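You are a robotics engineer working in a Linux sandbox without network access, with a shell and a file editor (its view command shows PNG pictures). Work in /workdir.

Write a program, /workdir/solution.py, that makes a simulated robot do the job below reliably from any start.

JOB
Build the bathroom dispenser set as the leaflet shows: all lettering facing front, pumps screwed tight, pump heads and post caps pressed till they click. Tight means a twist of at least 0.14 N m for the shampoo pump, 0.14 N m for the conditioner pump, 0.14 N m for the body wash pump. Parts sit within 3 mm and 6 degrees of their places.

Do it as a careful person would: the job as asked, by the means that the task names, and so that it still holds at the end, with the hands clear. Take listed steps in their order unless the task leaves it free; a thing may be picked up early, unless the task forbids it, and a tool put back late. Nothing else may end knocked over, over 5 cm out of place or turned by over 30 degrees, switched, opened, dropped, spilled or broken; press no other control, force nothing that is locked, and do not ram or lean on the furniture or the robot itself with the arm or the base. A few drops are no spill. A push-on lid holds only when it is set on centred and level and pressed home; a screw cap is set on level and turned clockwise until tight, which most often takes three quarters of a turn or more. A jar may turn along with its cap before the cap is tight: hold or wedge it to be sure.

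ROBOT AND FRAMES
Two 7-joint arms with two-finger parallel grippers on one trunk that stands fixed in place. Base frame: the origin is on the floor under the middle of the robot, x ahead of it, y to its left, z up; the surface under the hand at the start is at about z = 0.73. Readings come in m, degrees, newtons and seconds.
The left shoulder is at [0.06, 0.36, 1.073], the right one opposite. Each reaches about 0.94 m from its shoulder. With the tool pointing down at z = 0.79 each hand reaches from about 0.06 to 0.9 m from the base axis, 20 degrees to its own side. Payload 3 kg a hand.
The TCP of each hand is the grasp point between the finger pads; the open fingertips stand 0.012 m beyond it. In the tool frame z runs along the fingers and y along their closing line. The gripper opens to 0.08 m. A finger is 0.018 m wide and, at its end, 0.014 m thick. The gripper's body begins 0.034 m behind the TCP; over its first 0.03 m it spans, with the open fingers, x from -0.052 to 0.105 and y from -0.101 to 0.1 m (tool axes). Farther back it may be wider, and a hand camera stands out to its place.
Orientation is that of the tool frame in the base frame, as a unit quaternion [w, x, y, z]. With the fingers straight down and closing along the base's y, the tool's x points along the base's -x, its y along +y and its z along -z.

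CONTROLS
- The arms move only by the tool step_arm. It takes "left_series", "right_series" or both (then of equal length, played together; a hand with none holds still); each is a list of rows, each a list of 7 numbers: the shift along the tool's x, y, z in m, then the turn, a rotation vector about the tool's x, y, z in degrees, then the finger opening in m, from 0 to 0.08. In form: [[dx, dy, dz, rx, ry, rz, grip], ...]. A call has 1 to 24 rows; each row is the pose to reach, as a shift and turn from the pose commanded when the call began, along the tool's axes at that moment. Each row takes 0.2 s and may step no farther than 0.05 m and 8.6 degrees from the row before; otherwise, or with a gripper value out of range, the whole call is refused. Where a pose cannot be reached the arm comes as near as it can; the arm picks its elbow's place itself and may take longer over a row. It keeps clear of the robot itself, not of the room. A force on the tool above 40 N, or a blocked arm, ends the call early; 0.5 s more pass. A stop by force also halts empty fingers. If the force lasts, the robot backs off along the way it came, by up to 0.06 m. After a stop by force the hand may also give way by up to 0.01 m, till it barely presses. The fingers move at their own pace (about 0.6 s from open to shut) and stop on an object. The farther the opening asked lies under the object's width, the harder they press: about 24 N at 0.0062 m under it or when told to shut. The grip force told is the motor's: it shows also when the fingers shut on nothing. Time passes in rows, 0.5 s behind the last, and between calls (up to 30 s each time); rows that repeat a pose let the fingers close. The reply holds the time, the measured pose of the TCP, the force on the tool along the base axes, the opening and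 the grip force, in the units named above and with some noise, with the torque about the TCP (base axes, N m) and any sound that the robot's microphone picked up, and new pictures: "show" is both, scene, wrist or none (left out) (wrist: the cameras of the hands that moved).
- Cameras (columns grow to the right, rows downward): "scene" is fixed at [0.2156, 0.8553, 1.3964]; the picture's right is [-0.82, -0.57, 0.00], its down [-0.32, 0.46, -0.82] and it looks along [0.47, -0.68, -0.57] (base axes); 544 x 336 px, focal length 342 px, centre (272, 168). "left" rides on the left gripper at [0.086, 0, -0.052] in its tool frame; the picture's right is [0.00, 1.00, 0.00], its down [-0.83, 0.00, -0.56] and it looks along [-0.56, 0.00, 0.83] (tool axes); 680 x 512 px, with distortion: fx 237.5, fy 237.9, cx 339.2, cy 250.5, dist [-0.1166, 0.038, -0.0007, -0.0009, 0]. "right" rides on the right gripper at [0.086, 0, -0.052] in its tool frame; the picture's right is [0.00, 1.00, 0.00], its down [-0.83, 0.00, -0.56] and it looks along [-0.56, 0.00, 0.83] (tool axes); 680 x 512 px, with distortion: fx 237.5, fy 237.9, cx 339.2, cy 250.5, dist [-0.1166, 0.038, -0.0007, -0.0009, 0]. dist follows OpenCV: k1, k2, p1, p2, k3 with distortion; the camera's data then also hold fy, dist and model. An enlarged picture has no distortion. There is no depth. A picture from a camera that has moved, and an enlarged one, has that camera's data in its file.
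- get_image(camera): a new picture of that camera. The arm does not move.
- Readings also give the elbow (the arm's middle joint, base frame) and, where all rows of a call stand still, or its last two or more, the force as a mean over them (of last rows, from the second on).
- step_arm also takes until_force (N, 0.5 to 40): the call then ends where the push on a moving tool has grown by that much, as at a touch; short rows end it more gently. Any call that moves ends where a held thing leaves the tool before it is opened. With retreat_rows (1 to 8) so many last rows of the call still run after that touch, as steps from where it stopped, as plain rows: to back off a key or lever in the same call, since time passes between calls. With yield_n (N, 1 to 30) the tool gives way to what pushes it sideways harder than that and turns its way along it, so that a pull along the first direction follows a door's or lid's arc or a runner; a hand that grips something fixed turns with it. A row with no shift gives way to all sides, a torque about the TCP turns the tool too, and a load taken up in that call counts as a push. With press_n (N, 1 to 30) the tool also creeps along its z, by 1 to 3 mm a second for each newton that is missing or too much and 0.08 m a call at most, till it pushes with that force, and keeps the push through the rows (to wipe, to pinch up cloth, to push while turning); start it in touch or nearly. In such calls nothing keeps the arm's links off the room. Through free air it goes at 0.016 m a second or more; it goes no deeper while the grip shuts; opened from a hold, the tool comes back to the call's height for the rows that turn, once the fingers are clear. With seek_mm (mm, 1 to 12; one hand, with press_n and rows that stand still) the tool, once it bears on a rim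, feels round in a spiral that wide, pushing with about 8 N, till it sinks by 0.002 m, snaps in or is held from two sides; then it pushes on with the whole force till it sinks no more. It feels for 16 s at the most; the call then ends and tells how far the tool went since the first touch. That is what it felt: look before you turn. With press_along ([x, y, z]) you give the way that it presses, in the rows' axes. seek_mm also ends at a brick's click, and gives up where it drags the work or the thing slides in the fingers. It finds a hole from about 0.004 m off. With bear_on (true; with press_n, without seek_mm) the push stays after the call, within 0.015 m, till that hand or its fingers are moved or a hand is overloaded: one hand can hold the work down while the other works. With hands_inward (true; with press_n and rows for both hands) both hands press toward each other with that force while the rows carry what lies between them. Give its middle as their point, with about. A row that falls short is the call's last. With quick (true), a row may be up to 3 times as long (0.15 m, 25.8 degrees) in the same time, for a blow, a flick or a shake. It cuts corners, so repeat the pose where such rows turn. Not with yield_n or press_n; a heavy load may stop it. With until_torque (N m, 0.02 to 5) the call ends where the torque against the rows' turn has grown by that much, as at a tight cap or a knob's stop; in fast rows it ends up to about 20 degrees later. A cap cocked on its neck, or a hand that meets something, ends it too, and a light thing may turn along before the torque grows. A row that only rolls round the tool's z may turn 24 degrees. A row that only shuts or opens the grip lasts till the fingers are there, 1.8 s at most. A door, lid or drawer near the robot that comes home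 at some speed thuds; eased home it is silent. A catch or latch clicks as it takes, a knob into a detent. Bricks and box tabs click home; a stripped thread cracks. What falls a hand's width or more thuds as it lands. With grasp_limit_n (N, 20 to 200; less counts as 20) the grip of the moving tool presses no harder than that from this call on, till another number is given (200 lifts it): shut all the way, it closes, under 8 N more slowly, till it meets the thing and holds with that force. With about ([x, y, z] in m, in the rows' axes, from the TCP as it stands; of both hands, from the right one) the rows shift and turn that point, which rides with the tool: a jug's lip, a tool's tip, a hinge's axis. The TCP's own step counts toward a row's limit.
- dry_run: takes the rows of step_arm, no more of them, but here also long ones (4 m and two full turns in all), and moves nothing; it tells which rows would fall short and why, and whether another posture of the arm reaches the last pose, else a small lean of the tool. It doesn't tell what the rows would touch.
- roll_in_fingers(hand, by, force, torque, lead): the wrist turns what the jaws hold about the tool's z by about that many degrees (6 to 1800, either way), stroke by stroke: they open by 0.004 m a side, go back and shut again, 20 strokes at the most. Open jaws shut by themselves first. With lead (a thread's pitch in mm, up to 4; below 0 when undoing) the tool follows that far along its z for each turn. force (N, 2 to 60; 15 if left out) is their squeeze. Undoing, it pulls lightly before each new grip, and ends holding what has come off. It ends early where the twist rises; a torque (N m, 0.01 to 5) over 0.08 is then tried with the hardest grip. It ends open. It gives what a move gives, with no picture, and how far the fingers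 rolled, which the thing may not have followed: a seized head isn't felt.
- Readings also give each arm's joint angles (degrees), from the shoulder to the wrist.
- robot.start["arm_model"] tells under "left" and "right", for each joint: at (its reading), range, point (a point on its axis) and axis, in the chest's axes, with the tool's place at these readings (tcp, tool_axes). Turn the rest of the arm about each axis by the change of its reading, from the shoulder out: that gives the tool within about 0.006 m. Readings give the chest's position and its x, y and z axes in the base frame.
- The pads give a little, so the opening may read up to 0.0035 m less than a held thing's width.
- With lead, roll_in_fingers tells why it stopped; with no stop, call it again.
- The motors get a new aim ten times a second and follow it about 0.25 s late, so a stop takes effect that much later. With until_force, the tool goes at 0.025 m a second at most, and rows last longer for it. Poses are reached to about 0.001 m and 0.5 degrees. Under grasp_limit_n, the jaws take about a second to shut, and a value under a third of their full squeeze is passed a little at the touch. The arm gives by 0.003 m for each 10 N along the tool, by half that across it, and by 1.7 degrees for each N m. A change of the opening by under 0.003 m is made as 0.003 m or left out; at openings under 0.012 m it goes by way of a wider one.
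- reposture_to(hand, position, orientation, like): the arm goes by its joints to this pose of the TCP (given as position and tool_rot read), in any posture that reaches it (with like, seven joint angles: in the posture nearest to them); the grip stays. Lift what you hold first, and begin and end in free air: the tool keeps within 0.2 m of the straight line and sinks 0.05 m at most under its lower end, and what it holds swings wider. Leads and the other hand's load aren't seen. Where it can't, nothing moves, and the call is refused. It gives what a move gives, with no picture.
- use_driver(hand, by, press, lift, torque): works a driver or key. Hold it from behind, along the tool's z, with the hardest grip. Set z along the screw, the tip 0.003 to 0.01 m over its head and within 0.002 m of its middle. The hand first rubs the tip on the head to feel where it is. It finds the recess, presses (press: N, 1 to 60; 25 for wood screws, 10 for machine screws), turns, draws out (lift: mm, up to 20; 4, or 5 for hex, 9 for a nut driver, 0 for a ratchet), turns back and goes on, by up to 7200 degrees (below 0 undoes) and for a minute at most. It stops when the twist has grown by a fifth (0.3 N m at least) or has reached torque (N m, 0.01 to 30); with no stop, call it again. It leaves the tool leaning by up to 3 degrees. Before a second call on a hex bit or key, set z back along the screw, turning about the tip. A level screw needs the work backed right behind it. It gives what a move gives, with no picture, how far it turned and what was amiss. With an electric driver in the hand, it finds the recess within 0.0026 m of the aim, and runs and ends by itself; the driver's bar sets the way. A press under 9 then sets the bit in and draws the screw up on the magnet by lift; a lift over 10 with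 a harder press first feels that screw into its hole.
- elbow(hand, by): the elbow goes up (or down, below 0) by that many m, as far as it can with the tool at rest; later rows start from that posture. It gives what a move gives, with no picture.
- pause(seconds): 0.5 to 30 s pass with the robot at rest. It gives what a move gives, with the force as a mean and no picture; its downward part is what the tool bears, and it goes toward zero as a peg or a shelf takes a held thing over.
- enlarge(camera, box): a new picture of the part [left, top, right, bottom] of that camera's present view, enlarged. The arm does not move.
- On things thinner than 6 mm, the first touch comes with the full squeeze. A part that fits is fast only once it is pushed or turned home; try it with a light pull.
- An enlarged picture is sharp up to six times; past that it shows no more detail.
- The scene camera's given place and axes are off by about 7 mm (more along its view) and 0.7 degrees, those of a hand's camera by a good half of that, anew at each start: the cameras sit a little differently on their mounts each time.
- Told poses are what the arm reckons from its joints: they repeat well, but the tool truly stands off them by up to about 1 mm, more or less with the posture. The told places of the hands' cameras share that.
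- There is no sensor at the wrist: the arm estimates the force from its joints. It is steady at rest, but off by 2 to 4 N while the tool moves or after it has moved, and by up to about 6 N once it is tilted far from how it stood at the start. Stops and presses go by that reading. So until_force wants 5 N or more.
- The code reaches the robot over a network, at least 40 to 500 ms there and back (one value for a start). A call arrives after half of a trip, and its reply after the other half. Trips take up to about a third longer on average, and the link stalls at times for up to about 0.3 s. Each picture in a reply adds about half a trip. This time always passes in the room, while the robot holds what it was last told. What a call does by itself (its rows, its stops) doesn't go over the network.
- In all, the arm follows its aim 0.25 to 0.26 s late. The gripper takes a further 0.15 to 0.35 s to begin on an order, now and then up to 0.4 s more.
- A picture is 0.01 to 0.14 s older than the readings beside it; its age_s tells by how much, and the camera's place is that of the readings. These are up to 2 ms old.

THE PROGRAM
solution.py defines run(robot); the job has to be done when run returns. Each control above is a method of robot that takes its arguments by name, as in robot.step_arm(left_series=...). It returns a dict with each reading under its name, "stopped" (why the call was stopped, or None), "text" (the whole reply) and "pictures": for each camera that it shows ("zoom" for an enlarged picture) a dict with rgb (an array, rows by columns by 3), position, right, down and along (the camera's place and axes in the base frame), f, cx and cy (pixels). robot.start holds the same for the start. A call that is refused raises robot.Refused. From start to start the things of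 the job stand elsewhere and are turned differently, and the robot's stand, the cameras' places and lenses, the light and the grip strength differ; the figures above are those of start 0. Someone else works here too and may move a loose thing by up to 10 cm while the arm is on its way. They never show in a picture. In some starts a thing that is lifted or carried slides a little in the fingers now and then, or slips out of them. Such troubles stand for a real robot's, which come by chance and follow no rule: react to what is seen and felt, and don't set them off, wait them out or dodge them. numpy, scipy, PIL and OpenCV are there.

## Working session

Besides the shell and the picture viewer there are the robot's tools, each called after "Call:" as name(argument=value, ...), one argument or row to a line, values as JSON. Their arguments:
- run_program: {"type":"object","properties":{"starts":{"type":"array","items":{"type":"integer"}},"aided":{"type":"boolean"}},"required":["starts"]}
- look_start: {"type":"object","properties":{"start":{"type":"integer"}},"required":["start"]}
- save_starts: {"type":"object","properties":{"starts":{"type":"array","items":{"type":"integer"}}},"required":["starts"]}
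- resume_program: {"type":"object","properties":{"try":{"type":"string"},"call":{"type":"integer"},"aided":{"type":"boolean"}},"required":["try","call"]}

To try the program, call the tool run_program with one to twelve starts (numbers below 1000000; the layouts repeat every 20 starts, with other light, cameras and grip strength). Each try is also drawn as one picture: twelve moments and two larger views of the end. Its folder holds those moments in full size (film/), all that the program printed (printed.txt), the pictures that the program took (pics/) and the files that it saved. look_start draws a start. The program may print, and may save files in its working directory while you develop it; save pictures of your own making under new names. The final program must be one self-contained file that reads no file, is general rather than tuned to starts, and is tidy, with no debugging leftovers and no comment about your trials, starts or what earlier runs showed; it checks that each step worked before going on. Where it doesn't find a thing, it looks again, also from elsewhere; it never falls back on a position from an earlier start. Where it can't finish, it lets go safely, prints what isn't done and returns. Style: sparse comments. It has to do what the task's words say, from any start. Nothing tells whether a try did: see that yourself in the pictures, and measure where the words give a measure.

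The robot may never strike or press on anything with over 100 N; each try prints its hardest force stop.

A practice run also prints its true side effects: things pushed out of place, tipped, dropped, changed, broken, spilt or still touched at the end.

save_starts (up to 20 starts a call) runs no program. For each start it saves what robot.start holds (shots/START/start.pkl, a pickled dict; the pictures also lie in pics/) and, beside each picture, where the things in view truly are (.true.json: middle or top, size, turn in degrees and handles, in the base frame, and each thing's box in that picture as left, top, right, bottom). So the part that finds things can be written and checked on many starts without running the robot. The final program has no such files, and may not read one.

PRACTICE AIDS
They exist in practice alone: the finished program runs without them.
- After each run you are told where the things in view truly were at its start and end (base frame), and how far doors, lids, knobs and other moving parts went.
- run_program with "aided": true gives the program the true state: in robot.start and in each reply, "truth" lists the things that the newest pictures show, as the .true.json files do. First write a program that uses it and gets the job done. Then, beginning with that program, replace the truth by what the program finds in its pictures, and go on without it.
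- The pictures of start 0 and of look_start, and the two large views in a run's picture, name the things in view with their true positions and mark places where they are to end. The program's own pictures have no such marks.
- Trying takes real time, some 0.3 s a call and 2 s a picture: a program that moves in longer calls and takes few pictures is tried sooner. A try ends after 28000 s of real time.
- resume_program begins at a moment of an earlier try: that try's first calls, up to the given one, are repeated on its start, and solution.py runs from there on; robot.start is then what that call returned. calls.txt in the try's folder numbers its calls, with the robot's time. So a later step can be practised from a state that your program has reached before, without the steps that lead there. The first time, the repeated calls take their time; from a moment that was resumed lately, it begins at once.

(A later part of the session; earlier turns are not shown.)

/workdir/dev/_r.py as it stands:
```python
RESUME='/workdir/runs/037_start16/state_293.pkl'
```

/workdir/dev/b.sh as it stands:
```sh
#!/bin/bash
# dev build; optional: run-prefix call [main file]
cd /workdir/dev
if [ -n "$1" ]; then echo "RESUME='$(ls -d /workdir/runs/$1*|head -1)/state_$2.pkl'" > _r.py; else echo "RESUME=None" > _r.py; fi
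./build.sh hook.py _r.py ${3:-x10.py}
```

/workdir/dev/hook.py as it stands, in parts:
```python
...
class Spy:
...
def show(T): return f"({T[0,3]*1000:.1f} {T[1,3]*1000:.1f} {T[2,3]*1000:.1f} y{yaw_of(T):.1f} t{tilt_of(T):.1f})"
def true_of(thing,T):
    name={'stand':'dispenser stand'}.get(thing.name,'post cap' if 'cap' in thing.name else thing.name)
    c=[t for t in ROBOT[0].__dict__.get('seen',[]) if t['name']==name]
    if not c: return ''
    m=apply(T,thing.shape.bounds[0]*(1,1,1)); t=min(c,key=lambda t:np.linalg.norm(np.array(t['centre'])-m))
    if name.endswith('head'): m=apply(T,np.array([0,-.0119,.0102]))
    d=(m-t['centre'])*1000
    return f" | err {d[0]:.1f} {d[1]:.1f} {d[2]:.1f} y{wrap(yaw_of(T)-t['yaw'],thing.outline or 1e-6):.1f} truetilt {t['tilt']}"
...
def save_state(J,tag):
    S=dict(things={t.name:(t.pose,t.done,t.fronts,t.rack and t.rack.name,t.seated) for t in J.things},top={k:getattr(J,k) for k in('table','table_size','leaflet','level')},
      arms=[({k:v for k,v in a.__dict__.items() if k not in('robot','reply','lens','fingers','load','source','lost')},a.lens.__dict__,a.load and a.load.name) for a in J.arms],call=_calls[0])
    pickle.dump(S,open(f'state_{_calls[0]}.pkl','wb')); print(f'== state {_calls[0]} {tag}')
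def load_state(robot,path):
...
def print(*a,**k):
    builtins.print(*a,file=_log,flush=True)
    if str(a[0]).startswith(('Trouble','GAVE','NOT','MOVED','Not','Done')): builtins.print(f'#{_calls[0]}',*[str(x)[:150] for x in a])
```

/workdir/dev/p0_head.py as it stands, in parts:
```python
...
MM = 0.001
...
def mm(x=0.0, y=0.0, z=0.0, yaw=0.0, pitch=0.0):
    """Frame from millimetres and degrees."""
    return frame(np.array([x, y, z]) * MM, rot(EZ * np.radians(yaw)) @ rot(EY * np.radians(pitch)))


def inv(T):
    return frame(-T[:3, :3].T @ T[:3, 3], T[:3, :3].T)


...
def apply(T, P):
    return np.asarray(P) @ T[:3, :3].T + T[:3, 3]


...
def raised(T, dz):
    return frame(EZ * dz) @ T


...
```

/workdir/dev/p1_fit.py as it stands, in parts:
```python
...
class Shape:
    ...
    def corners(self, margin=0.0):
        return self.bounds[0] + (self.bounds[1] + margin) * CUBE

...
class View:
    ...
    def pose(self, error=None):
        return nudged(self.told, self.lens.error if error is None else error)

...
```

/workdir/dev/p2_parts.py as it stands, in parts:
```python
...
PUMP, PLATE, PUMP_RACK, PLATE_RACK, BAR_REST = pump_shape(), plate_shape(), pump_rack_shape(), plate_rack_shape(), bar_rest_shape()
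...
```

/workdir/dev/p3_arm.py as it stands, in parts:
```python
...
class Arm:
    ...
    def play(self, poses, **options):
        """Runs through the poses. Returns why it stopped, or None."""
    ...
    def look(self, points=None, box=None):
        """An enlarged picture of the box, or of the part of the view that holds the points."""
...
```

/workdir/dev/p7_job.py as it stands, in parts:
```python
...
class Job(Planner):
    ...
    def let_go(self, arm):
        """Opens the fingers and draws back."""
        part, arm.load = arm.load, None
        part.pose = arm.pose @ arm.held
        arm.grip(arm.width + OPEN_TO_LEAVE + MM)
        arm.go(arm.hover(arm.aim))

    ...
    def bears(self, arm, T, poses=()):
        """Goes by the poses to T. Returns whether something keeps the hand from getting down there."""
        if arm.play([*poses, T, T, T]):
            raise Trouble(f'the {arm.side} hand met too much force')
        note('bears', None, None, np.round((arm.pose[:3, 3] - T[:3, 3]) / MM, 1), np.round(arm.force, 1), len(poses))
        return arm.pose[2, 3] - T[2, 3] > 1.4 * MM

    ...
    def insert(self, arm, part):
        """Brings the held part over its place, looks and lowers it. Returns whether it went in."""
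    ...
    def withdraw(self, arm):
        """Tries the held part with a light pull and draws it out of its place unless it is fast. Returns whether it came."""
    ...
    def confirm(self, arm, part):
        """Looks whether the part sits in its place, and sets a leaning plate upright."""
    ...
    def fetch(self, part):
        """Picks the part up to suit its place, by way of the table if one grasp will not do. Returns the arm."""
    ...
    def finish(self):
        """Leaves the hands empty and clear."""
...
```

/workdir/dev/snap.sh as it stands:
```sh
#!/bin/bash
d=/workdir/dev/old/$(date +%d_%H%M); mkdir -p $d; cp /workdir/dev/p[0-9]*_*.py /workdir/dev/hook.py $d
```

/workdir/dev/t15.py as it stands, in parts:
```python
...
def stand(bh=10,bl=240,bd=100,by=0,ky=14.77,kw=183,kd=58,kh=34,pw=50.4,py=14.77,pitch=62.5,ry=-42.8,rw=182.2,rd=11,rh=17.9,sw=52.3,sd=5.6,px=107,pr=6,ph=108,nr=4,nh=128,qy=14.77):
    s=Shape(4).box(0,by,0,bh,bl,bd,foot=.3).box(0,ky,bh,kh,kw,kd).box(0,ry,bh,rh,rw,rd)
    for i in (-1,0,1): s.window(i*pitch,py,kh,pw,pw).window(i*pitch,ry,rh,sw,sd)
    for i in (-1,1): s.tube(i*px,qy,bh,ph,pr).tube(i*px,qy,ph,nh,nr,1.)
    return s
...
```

```bash
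cd /workdir/dev; cat > x17.py <<'EOF'
def run(robot):
    robot=Spy(robot)
    J=robot.job=load_state(robot,RESUME)
    p=J.plates[1]; goal=p.goal
    try:
        arm=J.fetch(p)
        for dx,dy in ((0,0),(0,1.5),(0,-1.5),(1.6,0),(-1.6,0),(0,2.3),(0,0)):
            print('OFFSET',dx,dy)
            p.goal=goal@mm(dx,dy)
            ok=J.insert(arm,p)
            arm.look(apply(arm.pose@arm.held,PLATE.corners(0.01)))
            print('  in?',ok,show(inv(J.stand.pose@goal)@arm.pose@arm.held),true_of(p,J.stand.pose@goal))
            if (dx,dy)==(0,0):
                T=arm.aim
                for d in (1,2,3): J.bears(arm,raised(T,-d*MM))
                arm.play([T]*3)
            J.withdraw(arm)
        p.goal=goal
        J.insert(arm,p); J.let_go(arm)
        for q in J.plates: J.confirm(arm,q)
    except (Trouble,robot.Refused) as t: print('GAVE UP',t); save_state(J,'gave up')
    J.finish()
EOF
./b.sh 040_start16 387 x17.py
```

```text
2162 ../solution.py
```

Call:
resume_program(
  try="040_start16",
  call=387,
  aided=true,
)

```text
start 16: the program ran to its end; ended at 1288 s after 179 calls; force stops 0; side effects: none; picture: runs/041_start16/film.png
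truly, at the start (base frame, m): dispenser stand middle [0.522, -0.154, 0.794], turned -17.0 degrees; shampoo bottle middle [0.615, 0.36, 0.791], turned 66.0 degrees; shampoo name plate middle [0.402, 0.215, 0.748], turned -73.0 degrees; conditioner bottle middle [0.599, 0.249, 0.791], turned 19.0 degrees; conditioner name plate middle [0.425, 0.136, 0.748], turned -73.0 degrees; body wash bottle middle [0.396, -0.023, 0.791], turned 105.0 degrees; body wash name plate middle [0.378, 0.293, 0.748], turned -73.0 degrees; lock bar middle [0.542, 0.081, 0.746], turned -83.0 degrees; shampoo pump middle [0.561, -0.318, 0.806], turned -79.0 degrees; shampoo pump head middle [0.396, -0.48, 0.74], turned -97.0 degrees; conditioner pump middle [0.571, -0.375, 0.806], turned -79.0 degrees; conditioner pump head middle [0.363, -0.304, 0.74], turned -114.0 degrees; body wash pump middle [0.582, -0.432, 0.806], turned -79.0 degrees; body wash pump head middle [0.396, -0.421, 0.74], turned -64.0 degrees; post cap middle [0.483, -0.366, 0.739], turned -105.0 degrees; post cap middle [0.416, -0.338, 0.739], turned -87.0 degrees
truly, at the end (base frame, m): dispenser stand middle [0.459, -0.101, 0.794], turned -70.0 degrees; shampoo bottle middle [0.453, -0.036, 0.803], turned -70.0 degrees; shampoo name plate middle [0.399, -0.056, 0.756], turned -70.0 degrees; conditioner bottle middle [0.475, -0.095, 0.803], turned -70.0 degrees; conditioner name plate middle [0.42, -0.115, 0.756], turned -70.0 degrees; body wash bottle middle [0.496, -0.154, 0.803], turned -69.0 degrees; body wash name plate middle [0.442, -0.174, 0.756], turned -70.0 degrees; lock bar middle [0.542, 0.081, 0.746], turned -83.0 degrees; shampoo pump middle [0.561, -0.318, 0.806], turned -79.0 degrees; shampoo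 pump head middle [0.396, -0.48, 0.74], turned -97.0 degrees; conditioner pump middle [0.571, -0.375, 0.806], turned -79.0 degrees; conditioner pump head middle [0.363, -0.304, 0.74], turned -114.0 degrees; body wash pump middle [0.582, -0.432, 0.806], turned -79.0 degrees; body wash pump head middle [0.396, -0.421, 0.74], turned -64.0 degrees; post cap middle [0.483, -0.366, 0.739], turned -105.0 degrees; post cap middle [0.416, -0.338, 0.739], turned -87.0 degrees
```

```bash
cd /workdir; grep -v "holdfits\|cand\|face\|felt\|sight dispenser\|sight stand" runs/041_start16/log.txt | cut -c1-200 | head -150
```

```text
  #391 v1 t932 c1 sight conditioner name plate (425.2 135.1 734.4 y-74.4 t0.0) 0.594  | err -0.8 0.1 0.4 y-1.4 truetilt 0
  #392 v2 t932 c2 sight conditioner name plate (425.1 135.1 734.4 y-74.5 t0.0) 0.570  | err -0.9 0.1 0.4 y-1.5 truetilt 0
  #392 v2 t932 c2 pick conditioner name plate (425.2 135.1 734.4 y-74.4 t0.0) left 0.000 (-0.0 -5.3 35.2 y-90.0 t154.0) 103 
  #396 v3 t947 c2 sight conditioner name plate (424.2 134.7 734.3 y-73.4 t0.0) 0.786  | err -1.8 -0.3 0.3 y-0.4 truetilt 0
  #398 v3 t952 c2 gripped   49.000 26.900 
OFFSET 0 0
      #401 reposture_to {} stopped: None {}
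  #404 v4 t968 c4 sight conditioner name plate (419.5 -114.3 760.9 y-70.3 t0.2) 0.756 hold (0.2 0.0 -0.2 y-0.2 t0.0)  | err -1.5 -0.3 -0.1 y-0.3 truetilt 0
  #408 v6 t975 c5 bears   [0.4 0.1 0.4] [-1.9 -0.6  2.1] 0 
  #409 v6 t976 c5 bears   [-0.2 -0.4 -0.2] [-2.8 -1.8  1.4] 0 
  #410 v6 t977 c5 bears   [ 0.2 -0.3  0. ] [-3.  -2.8  1.9] 0 
  in? True (0.2 -0.0 4.3 y0.0 t0.2)  | err -1.6 -0.6 -4.6 y-1.0 truetilt 0
  #413 v7 t980 c5 bears   [-0.3  0.   0.2] [-1.  -0.7  1.1] 0 
  #414 v7 t981 c5 bears   [-0.3  0.2  0.8] [-2.3 -2.6  2.8] 0 
  #415 v7 t982 c5 bears   [-0.3 -0.1  1.5] [-2.1 -1.1  5.4] 0 
OFFSET 0 1.5
  #422 v8 t998 c7 sight conditioner name plate (421.0 -113.5 761.4 y-69.9 t0.2) 0.776 hold (-0.0 0.0 0.0 y-0.1 t0.0)  | err -2.0 -0.6 0.4 y-0.9 truetilt 0
  #426 v10 t1004 c7 bears   [ 0.1  0.6 -0.3] [-1.7 -0.8  0.6] 0 
  #427 v10 t1005 c8 bears   [0.2 0.3 1.3] [-1.8  0.2  4.9] 0 
  #428 v10 t1006 c8 bears   [ 0.2 -0.1  3.5] [-2.1  0.6  7.2] 0 
  #429 v10 t1010 c8 bears   [ 0.3 -0.8  2.7] [-0.9 -1.6  7. ] 14 
  #431 v10 t1017 c8 bears   [ 1.2 -0.7  2.4] [-0.7 -2.1  7. ] 24 
  #433 v10 t1025 c8 bears   [-0.3  0.3  0. ] [-2.3 -1.3  1.7] 34 
  in? True (-0.4 1.3 5.0 y-0.2 t0.2)  | err -2.1 -1.0 -4.6 y0.1 truetilt 4
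OFFSET 0 -1.5
  #441 v12 t1041 c10 sight conditioner name plate (418.4 -114.5 760.4 y-69.9 t0.2) 0.887 hold (-0.3 0.0 -1.2 y-0.0 t0.0)  | err -0.6 0.5 -0.6 y0.1 truetilt 4
  #445 v14 t1047 c11 bears   [-0.2 -0.3  0.2] [-1.  -1.   2.3] 0 
  #446 v14 t1048 c11 bears   [-0.2 -0.4  1.5] [-0.8 -1.   4.8] 0 
  #447 v14 t1052 c11 bears   [ 0.4 -0.7  2.7] [-1.4 -0.2  6.6] 14 
  #449 v14 t1059 c11 bears   [ 0.4 -0.5  2.6] [-0.3 -1.6  5.3] 24 
  #451 v14 t1068 c11 bears   [0.1 0.4 0.3] [-1.7 -1.   0.8] 34 
  #452 v14 t1069 c11 bears   [ 0.  -0.1  0.5] [-1.6 -0.6  0.4] 0 
  in? True (0.1 -1.5 4.8 y-0.1 t0.0)  | err -0.2 0.1 -4.8 y0.1 truetilt 1
OFFSET 1.6 0
  #460 v16 t1084 c13 sight conditioner name plate (420.4 -116.1 762.1 y-69.9 t0.0) 0.785 hold (-0.3 0.0 0.0 y0.1 t0.0)  | err -2.6 -0.1 0.1 y0.1 truetilt 1
  #464 v18 t1090 c14 bears   [-0.1 -0.3  0.2] [-1.2 -1.7  0.2] 0 
  #465 v18 t1092 c14 bears   [-0.  -0.6  1.5] [-0.6 -0.6  3.6] 0 
  #466 v18 t1096 c14 bears   [ 0.1 -0.8  2.8] [-2.1 -1.2  6.5] 14 
  #468 v18 t1102 c14 bears   [ 0.3 -1.   2.8] [-0.3 -1.6  5.8] 24 
  #470 v18 t1111 c14 bears   [-0.2  1.5 -0.2] [-4.   2.7  1. ] 34 
  #471 v18 t1113 c14 bears   [-0.2  1.5  0.2] [-4.   2.7  1. ] 0 
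  in? True (-0.1 0.3 4.7 y-0.1 t0.3)  | err -2.2 -0.3 -4.7 y0.2 truetilt 2
OFFSET -1.6 0
  #479 v20 t1128 c16 sight conditioner name plate (419.7 -114.3 761.9 y-70.0 t0.2) 0.847 hold (0.1 0.0 -0.0 y-0.1 t0.0)  | err -1.4 -0.2 -0.1 y0.0 truetilt 2
  #483 v22 t1134 c17 bears   [-0.3 -0.3 -0.2] [-1.2 -1.2  1.4] 0 
  #484 v22 t1136 c17 bears   [-0.1 -0.3  0.7] [-1.  -0.3  2. ] 0 
  #485 v22 t1137 c17 bears   [-0.1 -0.4  0.6] [-0.3 -0.1  1.7] 0 
  in? True (-1.1 -0.2 4.9 y-0.2 t0.2)  | err -1.0 -1.4 -4.7 y0.2 truetilt 2
OFFSET 0 2.3
  #493 v24 t1152 c19 sight conditioner name plate (422.4 -114.2 762.4 y-70.1 t0.2) 0.850 hold (-0.0 0.0 -0.0 y-0.1 t0.0)  | err -1.7 -0.1 0.4 y-0.1 truetilt 2
  #497 v26 t1158 c20 bears   [ 0.2 -0.3  0.8] [-1.5 -0.4  0.6] 0 
  #498 v26 t1160 c20 bears   [ 0.  -0.4  1.3] [-0.6 -0.3  2.7] 0 
  #499 v26 t1161 c20 bears   [ 0.  -0.6  3.1] [-1.4  1.4  7.5] 0 
  #500 v26 t1165 c20 bears   [-0.1 -1.   3. ] [-2.  -0.4  6. ] 14 
  #502 v26 t1172 c20 bears   [-0.3 -0.2  0.6] [-2.4  0.1  1.1] 24 
  in? True (0.2 2.0 5.9 y0.2 t0.1)  | err -2.1 -0.1 -6.6 y-0.8 truetilt 6
OFFSET 0 0
  #510 v28 t1187 c22 sight conditioner name plate (420.0 -115.3 761.9 y-69.8 t0.1) 0.888 hold (0.2 -0.0 0.0 y-0.2 t0.0)  | err -1.0 -0.3 -0.1 y-0.8 truetilt 6
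  #514 v30 t1193 c22 bears   [ 0.  -0.5  0.7] [ 1.2 -0.8  1.5] 0 
  #515 v30 t1194 c22 bears   [ 0.1 -0.6  1.4] [ 0.3 -0.3  4.2] 0 
  #516 v30 t1195 c22 bears   [-0.1 -0.7  3.2] [ 1.3 -0.3  7.6] 0 
  #517 v30 t1199 c22 bears   [ 0.  -0.4  2.8] [-0.4 -0.1  5.5] 14 
  #519 v30 t1206 c22 bears   [ 0.2 -0.1  0.5] [-0.9 -1.   0.8] 24 
  in? True (0.1 0.2 5.2 y0.0 t0.1)  | err -1.2 -0.3 -5.9 y0.1 truetilt 3
  #522 v31 t1209 c22 bears   [0.  0.1 1.1] [-1.1 -1.   0.6] 0 
  #523 v31 t1210 c22 bears   [ 0.  -0.2  0.9] [-0.8 -1.2  0.5] 0 
  #524 v31 t1211 c22 bears   [-0.1 -0.3  0.6] [-0.4 -0.9 -0.3] 0 
  #531 v32 t1226 c24 sight conditioner name plate (419.9 -115.0 762.0 y-70.0 t0.2) 0.883 hold (-0.1 0.0 0.0 y-0.3 t0.0)  | err -1.1 0.1 -0.0 y-0.0 truetilt 3
  #535 v34 t1232 c25 bears   [-0.2  0.2  0.5] [-0.9 -1.3  1.1] 0 
  #536 v34 t1233 c25 bears   [-0.2 -0.   0.8] [-1.1 -1.2  1.6] 0 
  #537 v34 t1235 c25 bears   [-0.1 -0.   0.7] [-1.2 -0.5  1.9] 0 
  #544 v37 t1243 c26 overhang shampoo name plate  0.200 [ -6. -80. 227.]  | err -0.5 -0.2 -0.0 y0.0 truetilt 0 
  #548 v40 t1246 c27 overhang conditioner name plate  -0.400 [ -7. -79. 227.]  | err -0.2 0.7 0.1 y-0.0 truetilt 0 
  #552 v43 t1250 c28 overhang body wash name plate  4.100 [ -7. -79. 227.]  | err -3.4 0.2 0.3 y-0.1 truetilt 10 
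  #562 v46 t1273 c29 overhang body wash name plate  -0.300 [ -6. -79. 226.]  | err -1.3 1.4 0.5 y-0.1 truetilt 0 
      #566 reposture_to {} stopped: None {}
```

```bash
cd /workdir/dev; ./snap.sh; ./b.sh
```

```text
2147 ../solution.py
```

Call:
run_program(
  starts=[20,24,25,27,28,29,31,35],
  aided=true,
)

```text
start 20: the program ran to its end; ended at 1399 s after 531 calls; force stops 0; side effects: none; picture: runs/042_start20/film.png
truly, at the start (base frame, m): dispenser stand middle [0.662, 0.018, 0.794], turned -174.0 degrees; shampoo bottle middle [0.559, 0.572, 0.791], turned 22.0 degrees; shampoo name plate middle [0.592, 0.31, 0.748], turned -83.0 degrees; conditioner bottle middle [0.753, 0.161, 0.791], turned 62.0 degrees; conditioner name plate middle [0.602, 0.228, 0.748], turned -83.0 degrees; body wash bottle middle [0.812, 0.582, 0.791], turned -77.0 degrees; body wash name plate middle [0.582, 0.391, 0.748], turned -83.0 degrees; lock bar middle [0.723, 0.38, 0.746], turned -77.0 degrees; shampoo pump middle [0.782, -0.137, 0.806], turned -73.0 degrees; shampoo pump head middle [0.652, -0.248, 0.74], turned -107.0 degrees; conditioner pump middle [0.798, -0.193, 0.806], turned -73.0 degrees; conditioner pump head middle [0.622, -0.089, 0.74], turned -111.0 degrees; body wash pump middle [0.815, -0.248, 0.806], turned -73.0 degrees; body wash pump head middle [0.547, -0.153, 0.74], turned -24.0 degrees; post cap middle [0.712, -0.186, 0.739], turned -58.0 degrees; post cap middle [0.716, -0.076, 0.739], turned -90.0 degrees
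truly, at the end (base frame, m): dispenser stand middle [0.662, 0.018, 0.794], turned -174.0 degrees; shampoo bottle middle [0.726, 0.008, 0.803], turned -174.0 degrees; shampoo name plate middle [0.72, 0.065, 0.756], turned -175.0 degrees; conditioner bottle middle [0.664, 0.002, 0.803], turned -173.0 degrees; conditioner name plate middle [0.657, 0.059, 0.756], turned -174.0 degrees; body wash bottle middle [0.602, -0.005, 0.803], turned -173.0 degrees; body wash name plate middle [0.596, 0.052, 0.756], turned -174.0 degrees; lock bar middle [0.664, 0.002, 0.843], turned 6.0 degrees; shampoo pump middle [0.726, 0.008, 0.828], turned 129.0 degrees; shampoo pump head middle [0.724, 0.02, 0.889], turned -174.0 degrees; conditioner pump middle [0.664, 0.002, 0.827], turned -53.0 degrees; conditioner pump head middle [0.662, 0.014, 0.889], turned -174.0 degrees; body wash pump middle [0.602, -0.005, 0.828], turned -51.0 degrees; body wash pump head middle [0.6, 0.007, 0.889], turned -174.0 degrees; post cap middle [0.769, 0.013, 0.857], turned -38.0 degrees; post cap middle [0.558, -0.009, 0.857], turned 118.0 degrees
#531 NOT PLACED []

start 24: the program ran to its end; ended at 1674 s after 657 calls; force stops 0; side effects: none; picture: runs/042_start24/film.png
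truly, at the start (base frame, m): dispenser stand middle [0.503, -0.052, 0.794], turned 57.0 degrees; shampoo bottle middle [0.473, 0.437, 0.791], turned -167.0 degrees; shampoo name plate middle [0.453, 0.256, 0.748], turned -91.0 degrees; conditioner bottle middle [0.67, 0.217, 0.791], turned 75.0 degrees; conditioner name plate middle [0.452, 0.174, 0.748], turned -91.0 degrees; body wash bottle middle [0.66, 0.297, 0.791], turned -167.0 degrees; body wash name plate middle [0.454, 0.338, 0.748], turned -91.0 degrees; lock bar middle [0.554, 0.288, 0.746], turned -95.0 degrees; shampoo pump middle [0.585, -0.26, 0.806], turned -94.0 degrees; shampoo pump head middle [0.496, -0.426, 0.74], turned -115.0 degrees; conditioner pump middle [0.581, -0.318, 0.806], turned -94.0 degrees; conditioner pump head middle [0.423, -0.225, 0.74], turned -118.0 degrees; body wash pump middle [0.577, -0.376, 0.806], turned -94.0 degrees; body wash pump head middle [0.436, -0.306, 0.74], turned -89.0 degrees; post cap middle [0.494, -0.312, 0.739], turned -129.0 degrees; post cap middle [0.501, -0.258, 0.739], turned -129.0 degrees
truly, at the end (base frame, m): dispenser stand middle [0.521, -0.04, 0.794], turned -90.0 degrees; shampoo bottle middle [0.537, 0.022, 0.803], turned -90.0 degrees; shampoo name plate middle [0.48, 0.022, 0.756], turned -90.0 degrees; conditioner bottle middle [0.537, -0.04, 0.803], turned -89.0 degrees; conditioner name plate middle [0.452, 0.174, 0.748], turned -91.0 degrees; body wash bottle middle [0.538, -0.102, 0.803], turned -89.0 degrees; body wash name plate middle [0.447, -0.103, 0.744], turned -90.0 degrees; lock bar middle [0.538, -0.04, 0.843], turned 90.0 degrees; shampoo pump middle [0.537, 0.022, 0.828], turned -67.0 degrees; shampoo pump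 head middle [0.525, 0.022, 0.888], turned -89.0 degrees; conditioner pump middle [0.537, -0.04, 0.827], turned -89.0 degrees; conditioner pump head middle [0.525, -0.04, 0.889], turned -89.0 degrees; body wash pump middle [0.538, -0.102, 0.828], turned -67.0 degrees; body wash pump head middle [0.526, -0.102, 0.889], turned -91.0 degrees; post cap middle [0.537, 0.066, 0.857], turned -114.0 degrees; post cap middle [0.537, -0.146, 0.857], turned -139.0 degrees
#204 MOVED t506 post cap by 85 [0.501, -0.258, 0.739] y-129.0 -> [0.449, -0.191, 0.739] y-131.0 tilt 0
#206 Trouble: the right post cap is not where it was.
#529 Trouble: the body wash name plate slipped out of the fingers.
#530 MOVED t1350 body wash name plate by 16 [0.447, -0.103, 0.76] y-90.0 -> [0.447, -0.103, 0.744] y-90.0 tilt 0
#558 Trouble: the body wash name plate was not found.
#582 Trouble: the body wash name plate was not found.
#607 Trouble: the body wash name plate was not found.
#631 Trouble: the body wash name plate was not found.
#654 Trouble: the body wash name plate was not found.
#654 GAVE UP the body wash name plate was not found
#656 NOT PLACED ['body wash name plate', 'conditioner name plate']

start 25: the program ran to its end; ended at 1241 s after 520 calls; force stops 0; side effects: none; picture: runs/042_start25/film.png
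truly, at the start (base frame, m): dispenser stand middle [0.555, 0.075, 0.794], turned -81.0 degrees; shampoo bottle middle [0.679, 0.432, 0.791], turned 131.0 degrees; shampoo name plate middle [0.417, 0.285, 0.748], turned -99.0 degrees; conditioner bottle middle [0.727, 0.548, 0.791], turned -163.0 degrees; conditioner name plate middle [0.405, 0.204, 0.748], turned -99.0 degrees; body wash bottle middle [0.65, 0.336, 0.791], turned -117.0 degrees; body wash name plate middle [0.429, 0.366, 0.748], turned -99.0 degrees; lock bar middle [0.553, 0.376, 0.746], turned -87.0 degrees; shampoo pump middle [0.666, -0.15, 0.806], turned -115.0 degrees; shampoo pump head middle [0.514, -0.167, 0.74], turned -91.0 degrees; conditioner pump middle [0.641, -0.203, 0.806], turned -115.0 degrees; conditioner pump head middle [0.446, -0.124, 0.74], turned -110.0 degrees; body wash pump middle [0.617, -0.255, 0.806], turned -115.0 degrees; body wash pump head middle [0.419, -0.219, 0.74], turned -61.0 degrees; post cap middle [0.536, -0.118, 0.739], turned -7.0 degrees; post cap middle [0.491, -0.252, 0.739], turned -71.0 degrees
truly, at the end (base frame, m): dispenser stand middle [0.555, 0.075, 0.794], turned -81.0 degrees; shampoo bottle middle [0.561, 0.139, 0.803], turned -80.0 degrees; shampoo name plate middle [0.505, 0.13, 0.756], turned -81.0 degrees; conditioner bottle middle [0.571, 0.078, 0.803], turned -80.0 degrees; conditioner name plate middle [0.514, 0.068, 0.756], turned -81.0 degrees; body wash bottle middle [0.581, 0.017, 0.803], turned -79.0 degrees; body wash name plate middle [0.525, 0.007, 0.756], turned -81.0 degrees; lock bar middle [0.572, 0.078, 0.843], turned -81.0 degrees; shampoo pump middle [0.561, 0.139, 0.828], turned -77.0 degrees; shampoo pump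 head middle [0.549, 0.138, 0.888], turned -81.0 degrees; conditioner pump middle [0.571, 0.078, 0.827], turned -119.0 degrees; conditioner pump head middle [0.559, 0.076, 0.889], turned -80.0 degrees; body wash pump middle [0.581, 0.017, 0.828], turned -77.0 degrees; body wash pump head middle [0.569, 0.015, 0.889], turned -81.0 degrees; post cap middle [0.588, -0.027, 0.857], turned 4.0 degrees; post cap middle [0.554, 0.183, 0.857], turned -69.0 degrees
#519 NOT PLACED []

start 27: the program ran to its end; ended at 1379 s after 553 calls; force stops 0; side effects: none; picture: runs/042_start27/film.png
truly, at the start (base frame, m): dispenser stand middle [0.642, -0.106, 0.794], turned -178.0 degrees; shampoo bottle middle [0.594, 0.454, 0.791], turned 170.0 degrees; shampoo name plate middle [0.538, 0.18, 0.748], turned -87.0 degrees; conditioner bottle middle [0.678, 0.476, 0.791], turned -135.0 degrees; conditioner name plate middle [0.543, 0.098, 0.748], turned -87.0 degrees; body wash bottle middle [0.776, 0.113, 0.791], turned 68.0 degrees; body wash name plate middle [0.534, 0.262, 0.748], turned -87.0 degrees; lock bar middle [0.637, 0.168, 0.746], turned -72.0 degrees; shampoo pump middle [0.72, -0.24, 0.806], turned -58.0 degrees; shampoo pump head middle [0.518, -0.375, 0.74], turned -131.0 degrees; conditioner pump middle [0.751, -0.289, 0.806], turned -58.0 degrees; conditioner pump head middle [0.54, -0.223, 0.74], turned -123.0 degrees; body wash pump middle [0.781, -0.338, 0.806], turned -58.0 degrees; body wash pump head middle [0.505, -0.299, 0.74], turned -114.0 degrees; post cap middle [0.628, -0.226, 0.739], turned -56.0 degrees; post cap middle [0.559, -0.304, 0.739], turned -93.0 degrees
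truly, at the end (base frame, m): dispenser stand middle [0.621, -0.08, 0.794], turned -150.0 degrees; shampoo bottle middle [0.683, -0.063, 0.803], turned -149.0 degrees; shampoo name plate middle [0.654, -0.013, 0.756], turned -150.0 degrees; conditioner bottle middle [0.629, -0.094, 0.803], turned -149.0 degrees; conditioner name plate middle [0.6, -0.044, 0.756], turned -150.0 degrees; body wash bottle middle [0.575, -0.125, 0.803], turned -149.0 degrees; body wash name plate middle [0.547, -0.075, 0.756], turned -150.0 degrees; lock bar middle [0.629, -0.094, 0.843], turned 30.0 degrees; shampoo pump middle [0.683, -0.063, 0.828], turned -26.0 degrees; shampoo pump head middle [0.676, -0.053, 0.889], turned -149.0 degrees; conditioner pump middle [0.629, -0.094, 0.827], turned -50.0 degrees; conditioner pump head middle [0.622, -0.083, 0.889], turned -148.0 degrees; body wash pump middle [0.575, -0.125, 0.828], turned -42.0 degrees; body wash pump head middle [0.569, -0.114, 0.889], turned -151.0 degrees; post cap middle [0.537, -0.147, 0.857], turned 122.0 degrees; post cap middle [0.721, -0.041, 0.857], turned -104.0 degrees
#552 NOT PLACED []

start 28: the program ran to its end; ended at 1302 s after 573 calls; force stops 0; side effects: none; picture: runs/042_start28/film.png
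truly, at the start (base frame, m): dispenser stand middle [0.683, -0.03, 0.794], turned -171.0 degrees; shampoo bottle middle [0.694, 0.149, 0.791], turned 13.0 degrees; shampoo name plate middle [0.496, 0.21, 0.748], turned -95.0 degrees; conditioner bottle middle [0.806, 0.259, 0.791], turned 114.0 degrees; conditioner name plate middle [0.489, 0.128, 0.748], turned -95.0 degrees; body wash bottle middle [0.776, 0.159, 0.791], turned 43.0 degrees; body wash name plate middle [0.502, 0.291, 0.748], turned -95.0 degrees; lock bar middle [0.579, 0.197, 0.746], turned -89.0 degrees; shampoo pump middle [0.742, -0.215, 0.806], turned -80.0 degrees; shampoo pump head middle [0.661, -0.45, 0.74], turned -68.0 degrees; conditioner pump middle [0.752, -0.272, 0.806], turned -80.0 degrees; conditioner pump head middle [0.645, -0.237, 0.74], turned -95.0 degrees; body wash pump middle [0.763, -0.329, 0.806], turned -80.0 degrees; body wash pump head middle [0.546, -0.246, 0.74], turned -86.0 degrees; post cap middle [0.673, -0.195, 0.739], turned -116.0 degrees; post cap middle [0.635, -0.396, 0.739], turned -79.0 degrees
truly, at the end (base frame, m): dispenser stand middle [0.6, -0.021, 0.794], turned -150.0 degrees; shampoo bottle middle [0.662, -0.003, 0.803], turned -149.0 degrees; shampoo name plate middle [0.633, 0.046, 0.756], turned -150.0 degrees; conditioner bottle middle [0.609, -0.034, 0.803], turned -149.0 degrees; conditioner name plate middle [0.58, 0.016, 0.756], turned -150.0 degrees; body wash bottle middle [0.555, -0.066, 0.803], turned -148.0 degrees; body wash name plate middle [0.526, -0.016, 0.756], turned -150.0 degrees; lock bar middle [0.609, -0.034, 0.843], turned 30.0 degrees; shampoo pump middle [0.662, -0.003, 0.828], turned -47.0 degrees; shampoo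 pump head middle [0.656, 0.007, 0.889], turned -150.0 degrees; conditioner pump middle [0.609, -0.034, 0.828], turned -65.0 degrees; conditioner pump head middle [0.603, -0.024, 0.889], turned -149.0 degrees; body wash pump middle [0.555, -0.066, 0.828], turned -44.0 degrees; body wash pump head middle [0.549, -0.055, 0.889], turned -151.0 degrees; post cap middle [0.517, -0.088, 0.857], turned -137.0 degrees; post cap middle [0.7, 0.019, 0.857], turned -66.0 degrees
#398 Trouble: the conditioner pump head was not gripped.
#573 NOT PLACED []

start 29: the program ran to its end; ended at 1412 s after 578 calls; force stops 0; side effects: none; picture: runs/042_start29/film.png
truly, at the start (base frame, m): dispenser stand middle [0.496, 0.065, 0.794], turned -116.0 degrees; shampoo bottle middle [0.744, 0.249, 0.791], turned 21.0 degrees; shampoo name plate middle [0.405, 0.328, 0.748], turned -85.0 degrees; conditioner bottle middle [0.604, 0.265, 0.791], turned 5.0 degrees; conditioner name plate middle [0.411, 0.246, 0.748], turned -85.0 degrees; body wash bottle middle [0.663, 0.494, 0.791], turned 56.0 degrees; body wash name plate middle [0.398, 0.41, 0.748], turned -85.0 degrees; lock bar middle [0.521, 0.361, 0.746], turned -82.0 degrees; shampoo pump middle [0.571, -0.188, 0.806], turned -86.0 degrees; shampoo pump head middle [0.503, -0.327, 0.74], turned -4.0 degrees; conditioner pump middle [0.575, -0.246, 0.806], turned -86.0 degrees; conditioner pump head middle [0.417, -0.164, 0.74], turned 12.0 degrees; body wash pump middle [0.58, -0.304, 0.806], turned -86.0 degrees; body wash pump head middle [0.425, -0.102, 0.74], turned -81.0 degrees; post cap middle [0.474, -0.168, 0.739], turned 32.0 degrees; post cap middle [0.386, -0.254, 0.739], turned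 -109.0 degrees
truly, at the end (base frame, m): dispenser stand middle [0.496, 0.065, 0.794], turned -116.0 degrees; shampoo bottle middle [0.537, 0.114, 0.803], turned -116.0 degrees; shampoo name plate middle [0.485, 0.139, 0.756], turned -116.0 degrees; conditioner bottle middle [0.51, 0.059, 0.803], turned -115.0 degrees; conditioner name plate middle [0.459, 0.084, 0.756], turned -116.0 degrees; body wash bottle middle [0.484, 0.003, 0.803], turned -116.0 degrees; body wash name plate middle [0.431, 0.027, 0.756], turned -116.0 degrees; lock bar middle [0.511, 0.058, 0.843], turned -115.0 degrees; shampoo pump middle [0.537, 0.114, 0.827], turned -56.0 degrees; shampoo pump head middle [0.527, 0.119, 0.889], turned -116.0 degrees; conditioner pump middle [0.51, 0.059, 0.827], turned -75.0 degrees; conditioner pump head middle [0.5, 0.064, 0.889], turned -116.0 degrees; body wash pump middle [0.484, 0.003, 0.827], turned -74.0 degrees; body wash pump head middle [0.473, 0.007, 0.889], turned -113.0 degrees; post cap middle [0.465, -0.037, 0.857], turned 55.0 degrees; post cap middle [0.556, 0.154, 0.857], turned -120.0 degrees
#578 NOT PLACED []

start 31: the program ran to its end; ended at 1562 s after 644 calls; force stops 0; side effects: none; picture: runs/042_start31/film.png
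truly, at the start (base frame, m): dispenser stand middle [0.693, 0.02, 0.794], turned -57.0 degrees; shampoo bottle middle [0.835, 0.381, 0.791], turned 103.0 degrees; shampoo name plate middle [0.579, 0.345, 0.748], turned -97.0 degrees; conditioner bottle middle [0.756, 0.253, 0.791], turned -80.0 degrees; conditioner name plate middle [0.569, 0.264, 0.748], turned -97.0 degrees; body wash bottle middle [0.672, 0.479, 0.791], turned 46.0 degrees; body wash name plate middle [0.589, 0.426, 0.748], turned -97.0 degrees; lock bar middle [0.663, 0.29, 0.746], turned -90.0 degrees; shampoo pump middle [0.741, -0.169, 0.806], turned -90.0 degrees; shampoo pump head middle [0.643, -0.363, 0.74], turned -166.0 degrees; conditioner pump middle [0.741, -0.227, 0.806], turned -90.0 degrees; conditioner pump head middle [0.659, -0.182, 0.74], turned -54.0 degrees; body wash pump middle [0.741, -0.285, 0.806], turned -90.0 degrees; body wash pump head middle [0.601, -0.26, 0.74], turned -179.0 degrees; post cap middle [0.585, -0.175, 0.739], turned -69.0 degrees; post cap middle [0.679, -0.31, 0.739], turned -63.0 degrees
truly, at the end (base frame, m): dispenser stand middle [0.641, 0.019, 0.794], turned -50.0 degrees; shampoo bottle middle [0.613, 0.077, 0.803], turned -49.0 degrees; shampoo name plate middle [0.569, 0.04, 0.756], turned -51.0 degrees; conditioner bottle middle [0.653, 0.029, 0.803], turned -49.0 degrees; conditioner name plate middle [0.609, -0.008, 0.756], turned -50.0 degrees; body wash bottle middle [0.693, -0.018, 0.803], turned -49.0 degrees; body wash name plate middle [0.649, -0.055, 0.756], turned -50.0 degrees; lock bar middle [0.653, 0.029, 0.843], turned -50.0 degrees; shampoo pump middle [0.613, 0.077, 0.827], turned -128.0 degrees; shampoo pump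 head middle [0.604, 0.069, 0.889], turned -51.0 degrees; conditioner pump middle [0.653, 0.029, 0.827], turned -109.0 degrees; conditioner pump head middle [0.643, 0.022, 0.888], turned -51.0 degrees; body wash pump middle [0.693, -0.018, 0.827], turned -127.0 degrees; body wash pump head middle [0.684, -0.026, 0.888], turned -50.0 degrees; post cap middle [0.721, -0.052, 0.857], turned -73.0 degrees; post cap middle [0.585, 0.11, 0.857], turned -54.0 degrees
#378 Trouble: the body wash pump did not go in.
#644 NOT PLACED []

start 35: the program ran to its end; ended at 1771 s after 656 calls; force stops 0; side effects: none; picture: runs/042_start35/film.png
truly, at the start (base frame, m): dispenser stand middle [0.603, 0.075, 0.794], turned 97.0 degrees; shampoo bottle middle [0.742, 0.469, 0.791], turned 42.0 degrees; shampoo name plate middle [0.456, 0.357, 0.748], turned -92.0 degrees; conditioner bottle middle [0.462, 0.567, 0.791], turned -109.0 degrees; conditioner name plate middle [0.453, 0.275, 0.748], turned -92.0 degrees; body wash bottle middle [0.485, 0.029, 0.791], turned 108.0 degrees; body wash name plate middle [0.458, 0.439, 0.748], turned -92.0 degrees; lock bar middle [0.584, 0.367, 0.746], turned -63.0 degrees; shampoo pump middle [0.731, -0.151, 0.806], turned -114.0 degrees; shampoo pump head middle [0.507, -0.244, 0.74], turned -109.0 degrees; conditioner pump middle [0.707, -0.204, 0.806], turned -114.0 degrees; conditioner pump head middle [0.448, -0.095, 0.74], turned -80.0 degrees; body wash pump middle [0.683, -0.257, 0.806], turned -114.0 degrees; body wash pump head middle [0.466, -0.181, 0.74], turned -87.0 degrees; post cap middle [0.583, -0.123, 0.739], turned -167.0 degrees; post cap middle [0.537, -0.13, 0.739], turned 0.0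 degrees
truly, at the end (base frame, m): dispenser stand middle [0.561, 0.06, 0.794], turned -110.0 degrees; shampoo bottle middle [0.598, 0.114, 0.803], turned -110.0 degrees; shampoo name plate middle [0.51, 0.146, 0.732], turned -110.0 degrees; conditioner bottle middle [0.576, 0.055, 0.803], turned -109.0 degrees; conditioner name plate middle [0.453, 0.275, 0.748], turned -92.0 degrees; body wash bottle middle [0.555, -0.003, 0.803], turned -109.0 degrees; body wash name plate middle [0.458, 0.439, 0.748], turned -92.0 degrees; lock bar middle [0.577, 0.055, 0.843], turned -110.0 degrees; shampoo pump middle [0.598, 0.114, 0.828], turned -148.0 degrees; shampoo pump head middle [0.586, 0.117, 0.889], turned -109.0 degrees; conditioner pump middle [0.576, 0.055, 0.827], turned -129.0 degrees; conditioner pump head middle [0.565, 0.059, 0.888], turned -110.0 degrees; body wash pump middle [0.555, -0.003, 0.828], turned -92.0 degrees; body wash pump head middle [0.544, 0.001, 0.889], turned -111.0 degrees; post cap middle [0.612, 0.155, 0.857], turned -165.0 degrees; post cap middle [0.539, -0.045, 0.857], turned 24.0 degrees
#429 Trouble: the conditioner pump head was not gripped.
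#522 Trouble: the shampoo name plate slipped out of the fingers.
#523 MOVED t1450 shampoo name plate by 18 [0.518, 0.143, 0.748] y-110.0 -> [0.51, 0.146, 0.732] y-110.0 tilt 90
#551 Trouble: the shampoo name plate was not found.
#577 Trouble: the shampoo name plate was not found.
#604 Trouble: the shampoo name plate was not found.
#630 Trouble: the shampoo name plate was not found.
#653 Trouble: the shampoo name plate was not found.
#653 GAVE UP the shampoo name plate was not found
#655 NOT PLACED ['shampoo name plate', 'body wash name plate', 'conditioner name plate']
```

```bash
cd /workdir; f(){ grep -v "holdfits\|cand\|face" runs/042_start$1/log.txt | cut -c1-220; }; f 24 | grep -n -B32 -A8 "slipped out"; echo ------; f 35 | grep -B22 -A8 "slipped out"
```

```text
317-== state 482 before shampoo name plate
318-  #486 v99 t1233 c93 felt   1.0 left [ 0.3  1.5 -0.7] 
319-  #487 v100 t1233 c93 sight shampoo name plate (453.2 256.7 734.3 y-89.6 t0.0) 0.731  | err 0.2 0.7 0.3 y1.4 truetilt 0
320-  #487 v100 t1233 c93 pick shampoo name plate (453.2 256.7 734.3 y-89.6 t0.0) left 0.400 (-0.0 -4.1 34.6 y-90.0 t160.0) 63 
321-  #489 v100 t1244 c93 felt   1.2 left [ 0.   1.4 -1.3] 
322-  #490 v101 t1244 c93 sight shampoo name plate (455.6 255.8 734.6 y-90.3 t0.0) 0.922  | err 2.6 -0.2 0.6 y0.7 truetilt 0
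323-  #491 v101 t1248 c93 felt   1.4 left [-0.2  0.9 -2.2] 
324-  #492 v101 t1250 c93 gripped   49.100 30.500 
325-      #495 reposture_to {} stopped: None {}
326-  #497 v101 t1272 c94 felt   0.7 left [ 0.2 -1.  -1.3] 
327-  #498 v102 t1272 c96 sight shampoo name plate (480.1 22.5 763.1 y-90.3 t0.3) 0.835 hold (-0.6 0.1 0.9 y-0.1 t0.2)  | err 1.0 0.4 -0.9 y0.7 truetilt 0
328-  #499 v103 t1272 c96 sight stand (521.5 -39.7 730.1 y-89.8 t0.0) 0.661  | err 0.5 0.3 -0.4 y0.2 truetilt 0
329-  #500 v104 t1272 c96 sight stand (520.0 -37.7 731.0 y-89.9 t0.0) 0.537  | err -1.0 2.3 0.5 y0.1 truetilt 0
330-  #501 v104 t1278 c96 felt   0.5 left [ 0.1 -0.7 -0.5] 
331-  #502 v104 t1279 c96 bears   [ 0.4 -0.1  0.4] [-0.2 -0.5 -0.9] 0 
332-  #503 v104 t1280 c96 bears   [ 0.4 -0.   0.3] [ 0.5  0.1 -0.8] 0 
333-  #504 v104 t1282 c96 bears   [0.3 0.1 0.2] [-0.2  0.   0. ] 0 
334-  #505 v104 t1283 c96 bears   [ 0.5 -0.   0.1] [ 0.3 -0.1  0. ] 0 
335-  #509 v105 t1291 c97 sight stand (521.4 -39.7 729.6 y-89.8 t0.0) 0.711  | err 0.4 0.3 -0.9 y0.2 truetilt 0
336-  #510 v106 t1291 c97 sight stand (521.3 -39.7 729.6 y-89.8 t0.0) 0.668  | err 0.3 0.3 -0.9 y0.2 truetilt 0
337-  #511 v107 t1291 c97 overhang shampoo name plate  -0.600 [ -1. -79. 228.]  | err 0.1 0.1 -0.4 y0.2 truetilt 0 
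338-== state 511 before body wash name plate
339-  #513 v107 t1303 c98 felt   0.6 left [-0.4  0.2 -2. ] 
340-  #514 v108 t1303 c98 sight body wash name plate (454.1 338.6 734.4 y-90.5 t0.0) 0.646  | err 0.1 0.6 0.4 y0.5 truetilt 0
341-  #515 v109 t1303 c98 sight body wash name plate (454.0 338.7 734.4 y-90.6 t0.0) 0.737  | err -0.0 0.7 0.4 y0.4 truetilt 0
342-  #515 v109 t1303 c99 pick body wash name plate (454.0 338.7 734.4 y-90.6 t0.0) left 1.000 (-0.0 -5.3 34.1 y-90.0 t154.0) 48 
343-      #518 reposture_to {} stopped: None {}
344-  #520 v109 t1323 c99 felt   1.0 left [ 1.4  1.4 -0.3] 
345-  #521 v110 t1323 c99 sight body wash name plate (452.9 337.2 734.3 y-90.4 t0.0) 0.783  | err -1.1 -0.8 0.3 y0.6 truetilt 0
346-  #522 v110 t1328 c99 felt   0.7 left [ 0.3 -0.9 -2.2] 
347-  #523 v110 t1330 c99 gripped   48.900 30.400 
348-      #529 step_arm {'until_force': 10} stopped: stopped in row 3 (left hand): the held thing left the tool {'heard': 'thud'}
349:Trouble: the body wash name plate slipped out of the fingers.
350-MOVED t1350 body wash name plate by 16 [0.447, -0.103, 0.76] y-90.0 -> [0.447, -0.103, 0.744] y-90.0 tilt 0
351-  #531 v110 t1353 c100 felt   0.7 left [ 1.   0.3 -2.7] 
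352-      #534 reposture_to {} stopped: None {}
353-      #537 reposture_to {} stopped: None {}
354-  #558 v120 t1411 c103 found stand (521.8 -40.3 729.6 y-89.9 t0.0) 0.750  | err 0.8 -0.3 -0.9 y0.1 truetilt 0
355-  #558 v120 t1411 c114 found stand (521.8 -40.3 729.6 y-89.9 t0.0) 0.750  | err 0.8 -0.3 -0.9 y0.1 truetilt 0
356-== state 558 before body wash name plate
357-Trouble: the body wash name plate was not found.
------
  #492 v93 t1363 c98 sight stand (560.5 60.8 731.1 y-110.2 t0.0) 0.897  | err -0.5 0.8 0.6 y-0.2 truetilt 0
  #493 v94 t1363 c98 sight body wash pump (554.8 -2.9 851.8 y-110.2 t0.0) 0.745  | err 0.8 0.1 -0.5 y0.0 truetilt 0
  #494 v94 t1370 c98 felt   0.3 left [-1.4 -2.9  0.7] 
  #495 v94 t1371 c98 bears   [ 0.2 -0.3 -0.3] [-1.3 -2.4  0.7] 0 
  #496 v94 t1373 c98 bears   [-0.  -0.2  0. ] [-1.6 -1.8  2.2] 0 
  #497 v94 t1374 c98 bears   [ 0.4 -0.1  0.6] [-2.5 -2.6  5.4] 0 
  #498 v94 t1376 c98 pressed   901.8 [-3.4 -3.1  9.2]  
  #499 v94 t1378 c98 pressed   900.1 [-3.1 -3.2 10.9]  
      #500 step_arm {} stopped: None {'heard': 'snap'}
  #500 v94 t1379 c98 pressed   895.6 [-3.  -1.7  8.7] snap 
  #504 v95 t1386 c98 sight body wash pump head (554.4 -2.6 879.9 y-111.1 t0.0) 0.775 placed (-0.3 0.1 1.4 y-1.0 t0.0) 0.73 0.78 0.41  | err -0.7 0.7 1.1 y-0.1 truetilt 0
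== state 504 before shampoo name plate
  #508 v95 t1401 c100 felt   0.7 left [2.1 0.4 1.3] 
  #509 v96 t1401 c100 sight shampoo name plate (455.7 357.7 734.5 y-91.8 t0.0) 0.610  | err -0.3 0.7 0.5 y0.2 truetilt 0
  #510 v97 t1401 c100 sight shampoo name plate (455.4 358.8 734.6 y-93.1 t0.0) 0.668  | err -0.6 1.8 0.6 y-1.1 truetilt 0
  #510 v97 t1401 c100 pick shampoo name plate (455.4 358.8 734.6 y-93.1 t0.0) left 1.000 (-0.0 -5.3 34.1 y-90.0 t154.0) 41 
      #512 reposture_to {} stopped: None {}
  #514 v97 t1421 c100 felt   0.5 left [1.4 1.  2. ] 
  #515 v98 t1421 c101 sight shampoo name plate (454.4 356.6 734.6 y-92.0 t0.0) 0.810  | err -1.6 -0.4 0.6 y-0.0 truetilt 0
  #516 v98 t1426 c101 felt   0.7 left [0.7 0.7 0.6] 
  #517 v98 t1429 c101 gripped   48.800 39.100 
      #522 step_arm {'until_force': 10} stopped: stopped in row 9 (left hand): the held thing left the tool {'heard': 'thud'}
Trouble: the shampoo name plate slipped out of the fingers.
MOVED t1450 shampoo name plate by 18 [0.518, 0.143, 0.748] y-110.0 -> [0.51, 0.146, 0.732] y-110.0 tilt 90
  #524 v98 t1454 c101 felt   0.5 left [ 2.  -0.3 -1.5] 
      #527 reposture_to {} stopped: None {}
      #529 reposture_to {} stopped: None {}
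      #548 reposture_to {} stopped: None {}
  #551 v108 t1517 c104 found stand (560.8 60.7 731.1 y-110.1 t0.0) 0.830  | err -0.2 0.7 0.6 y-0.1 truetilt 0
== state 551 before shampoo name plate
Trouble: the shampoo name plate was not found.
```

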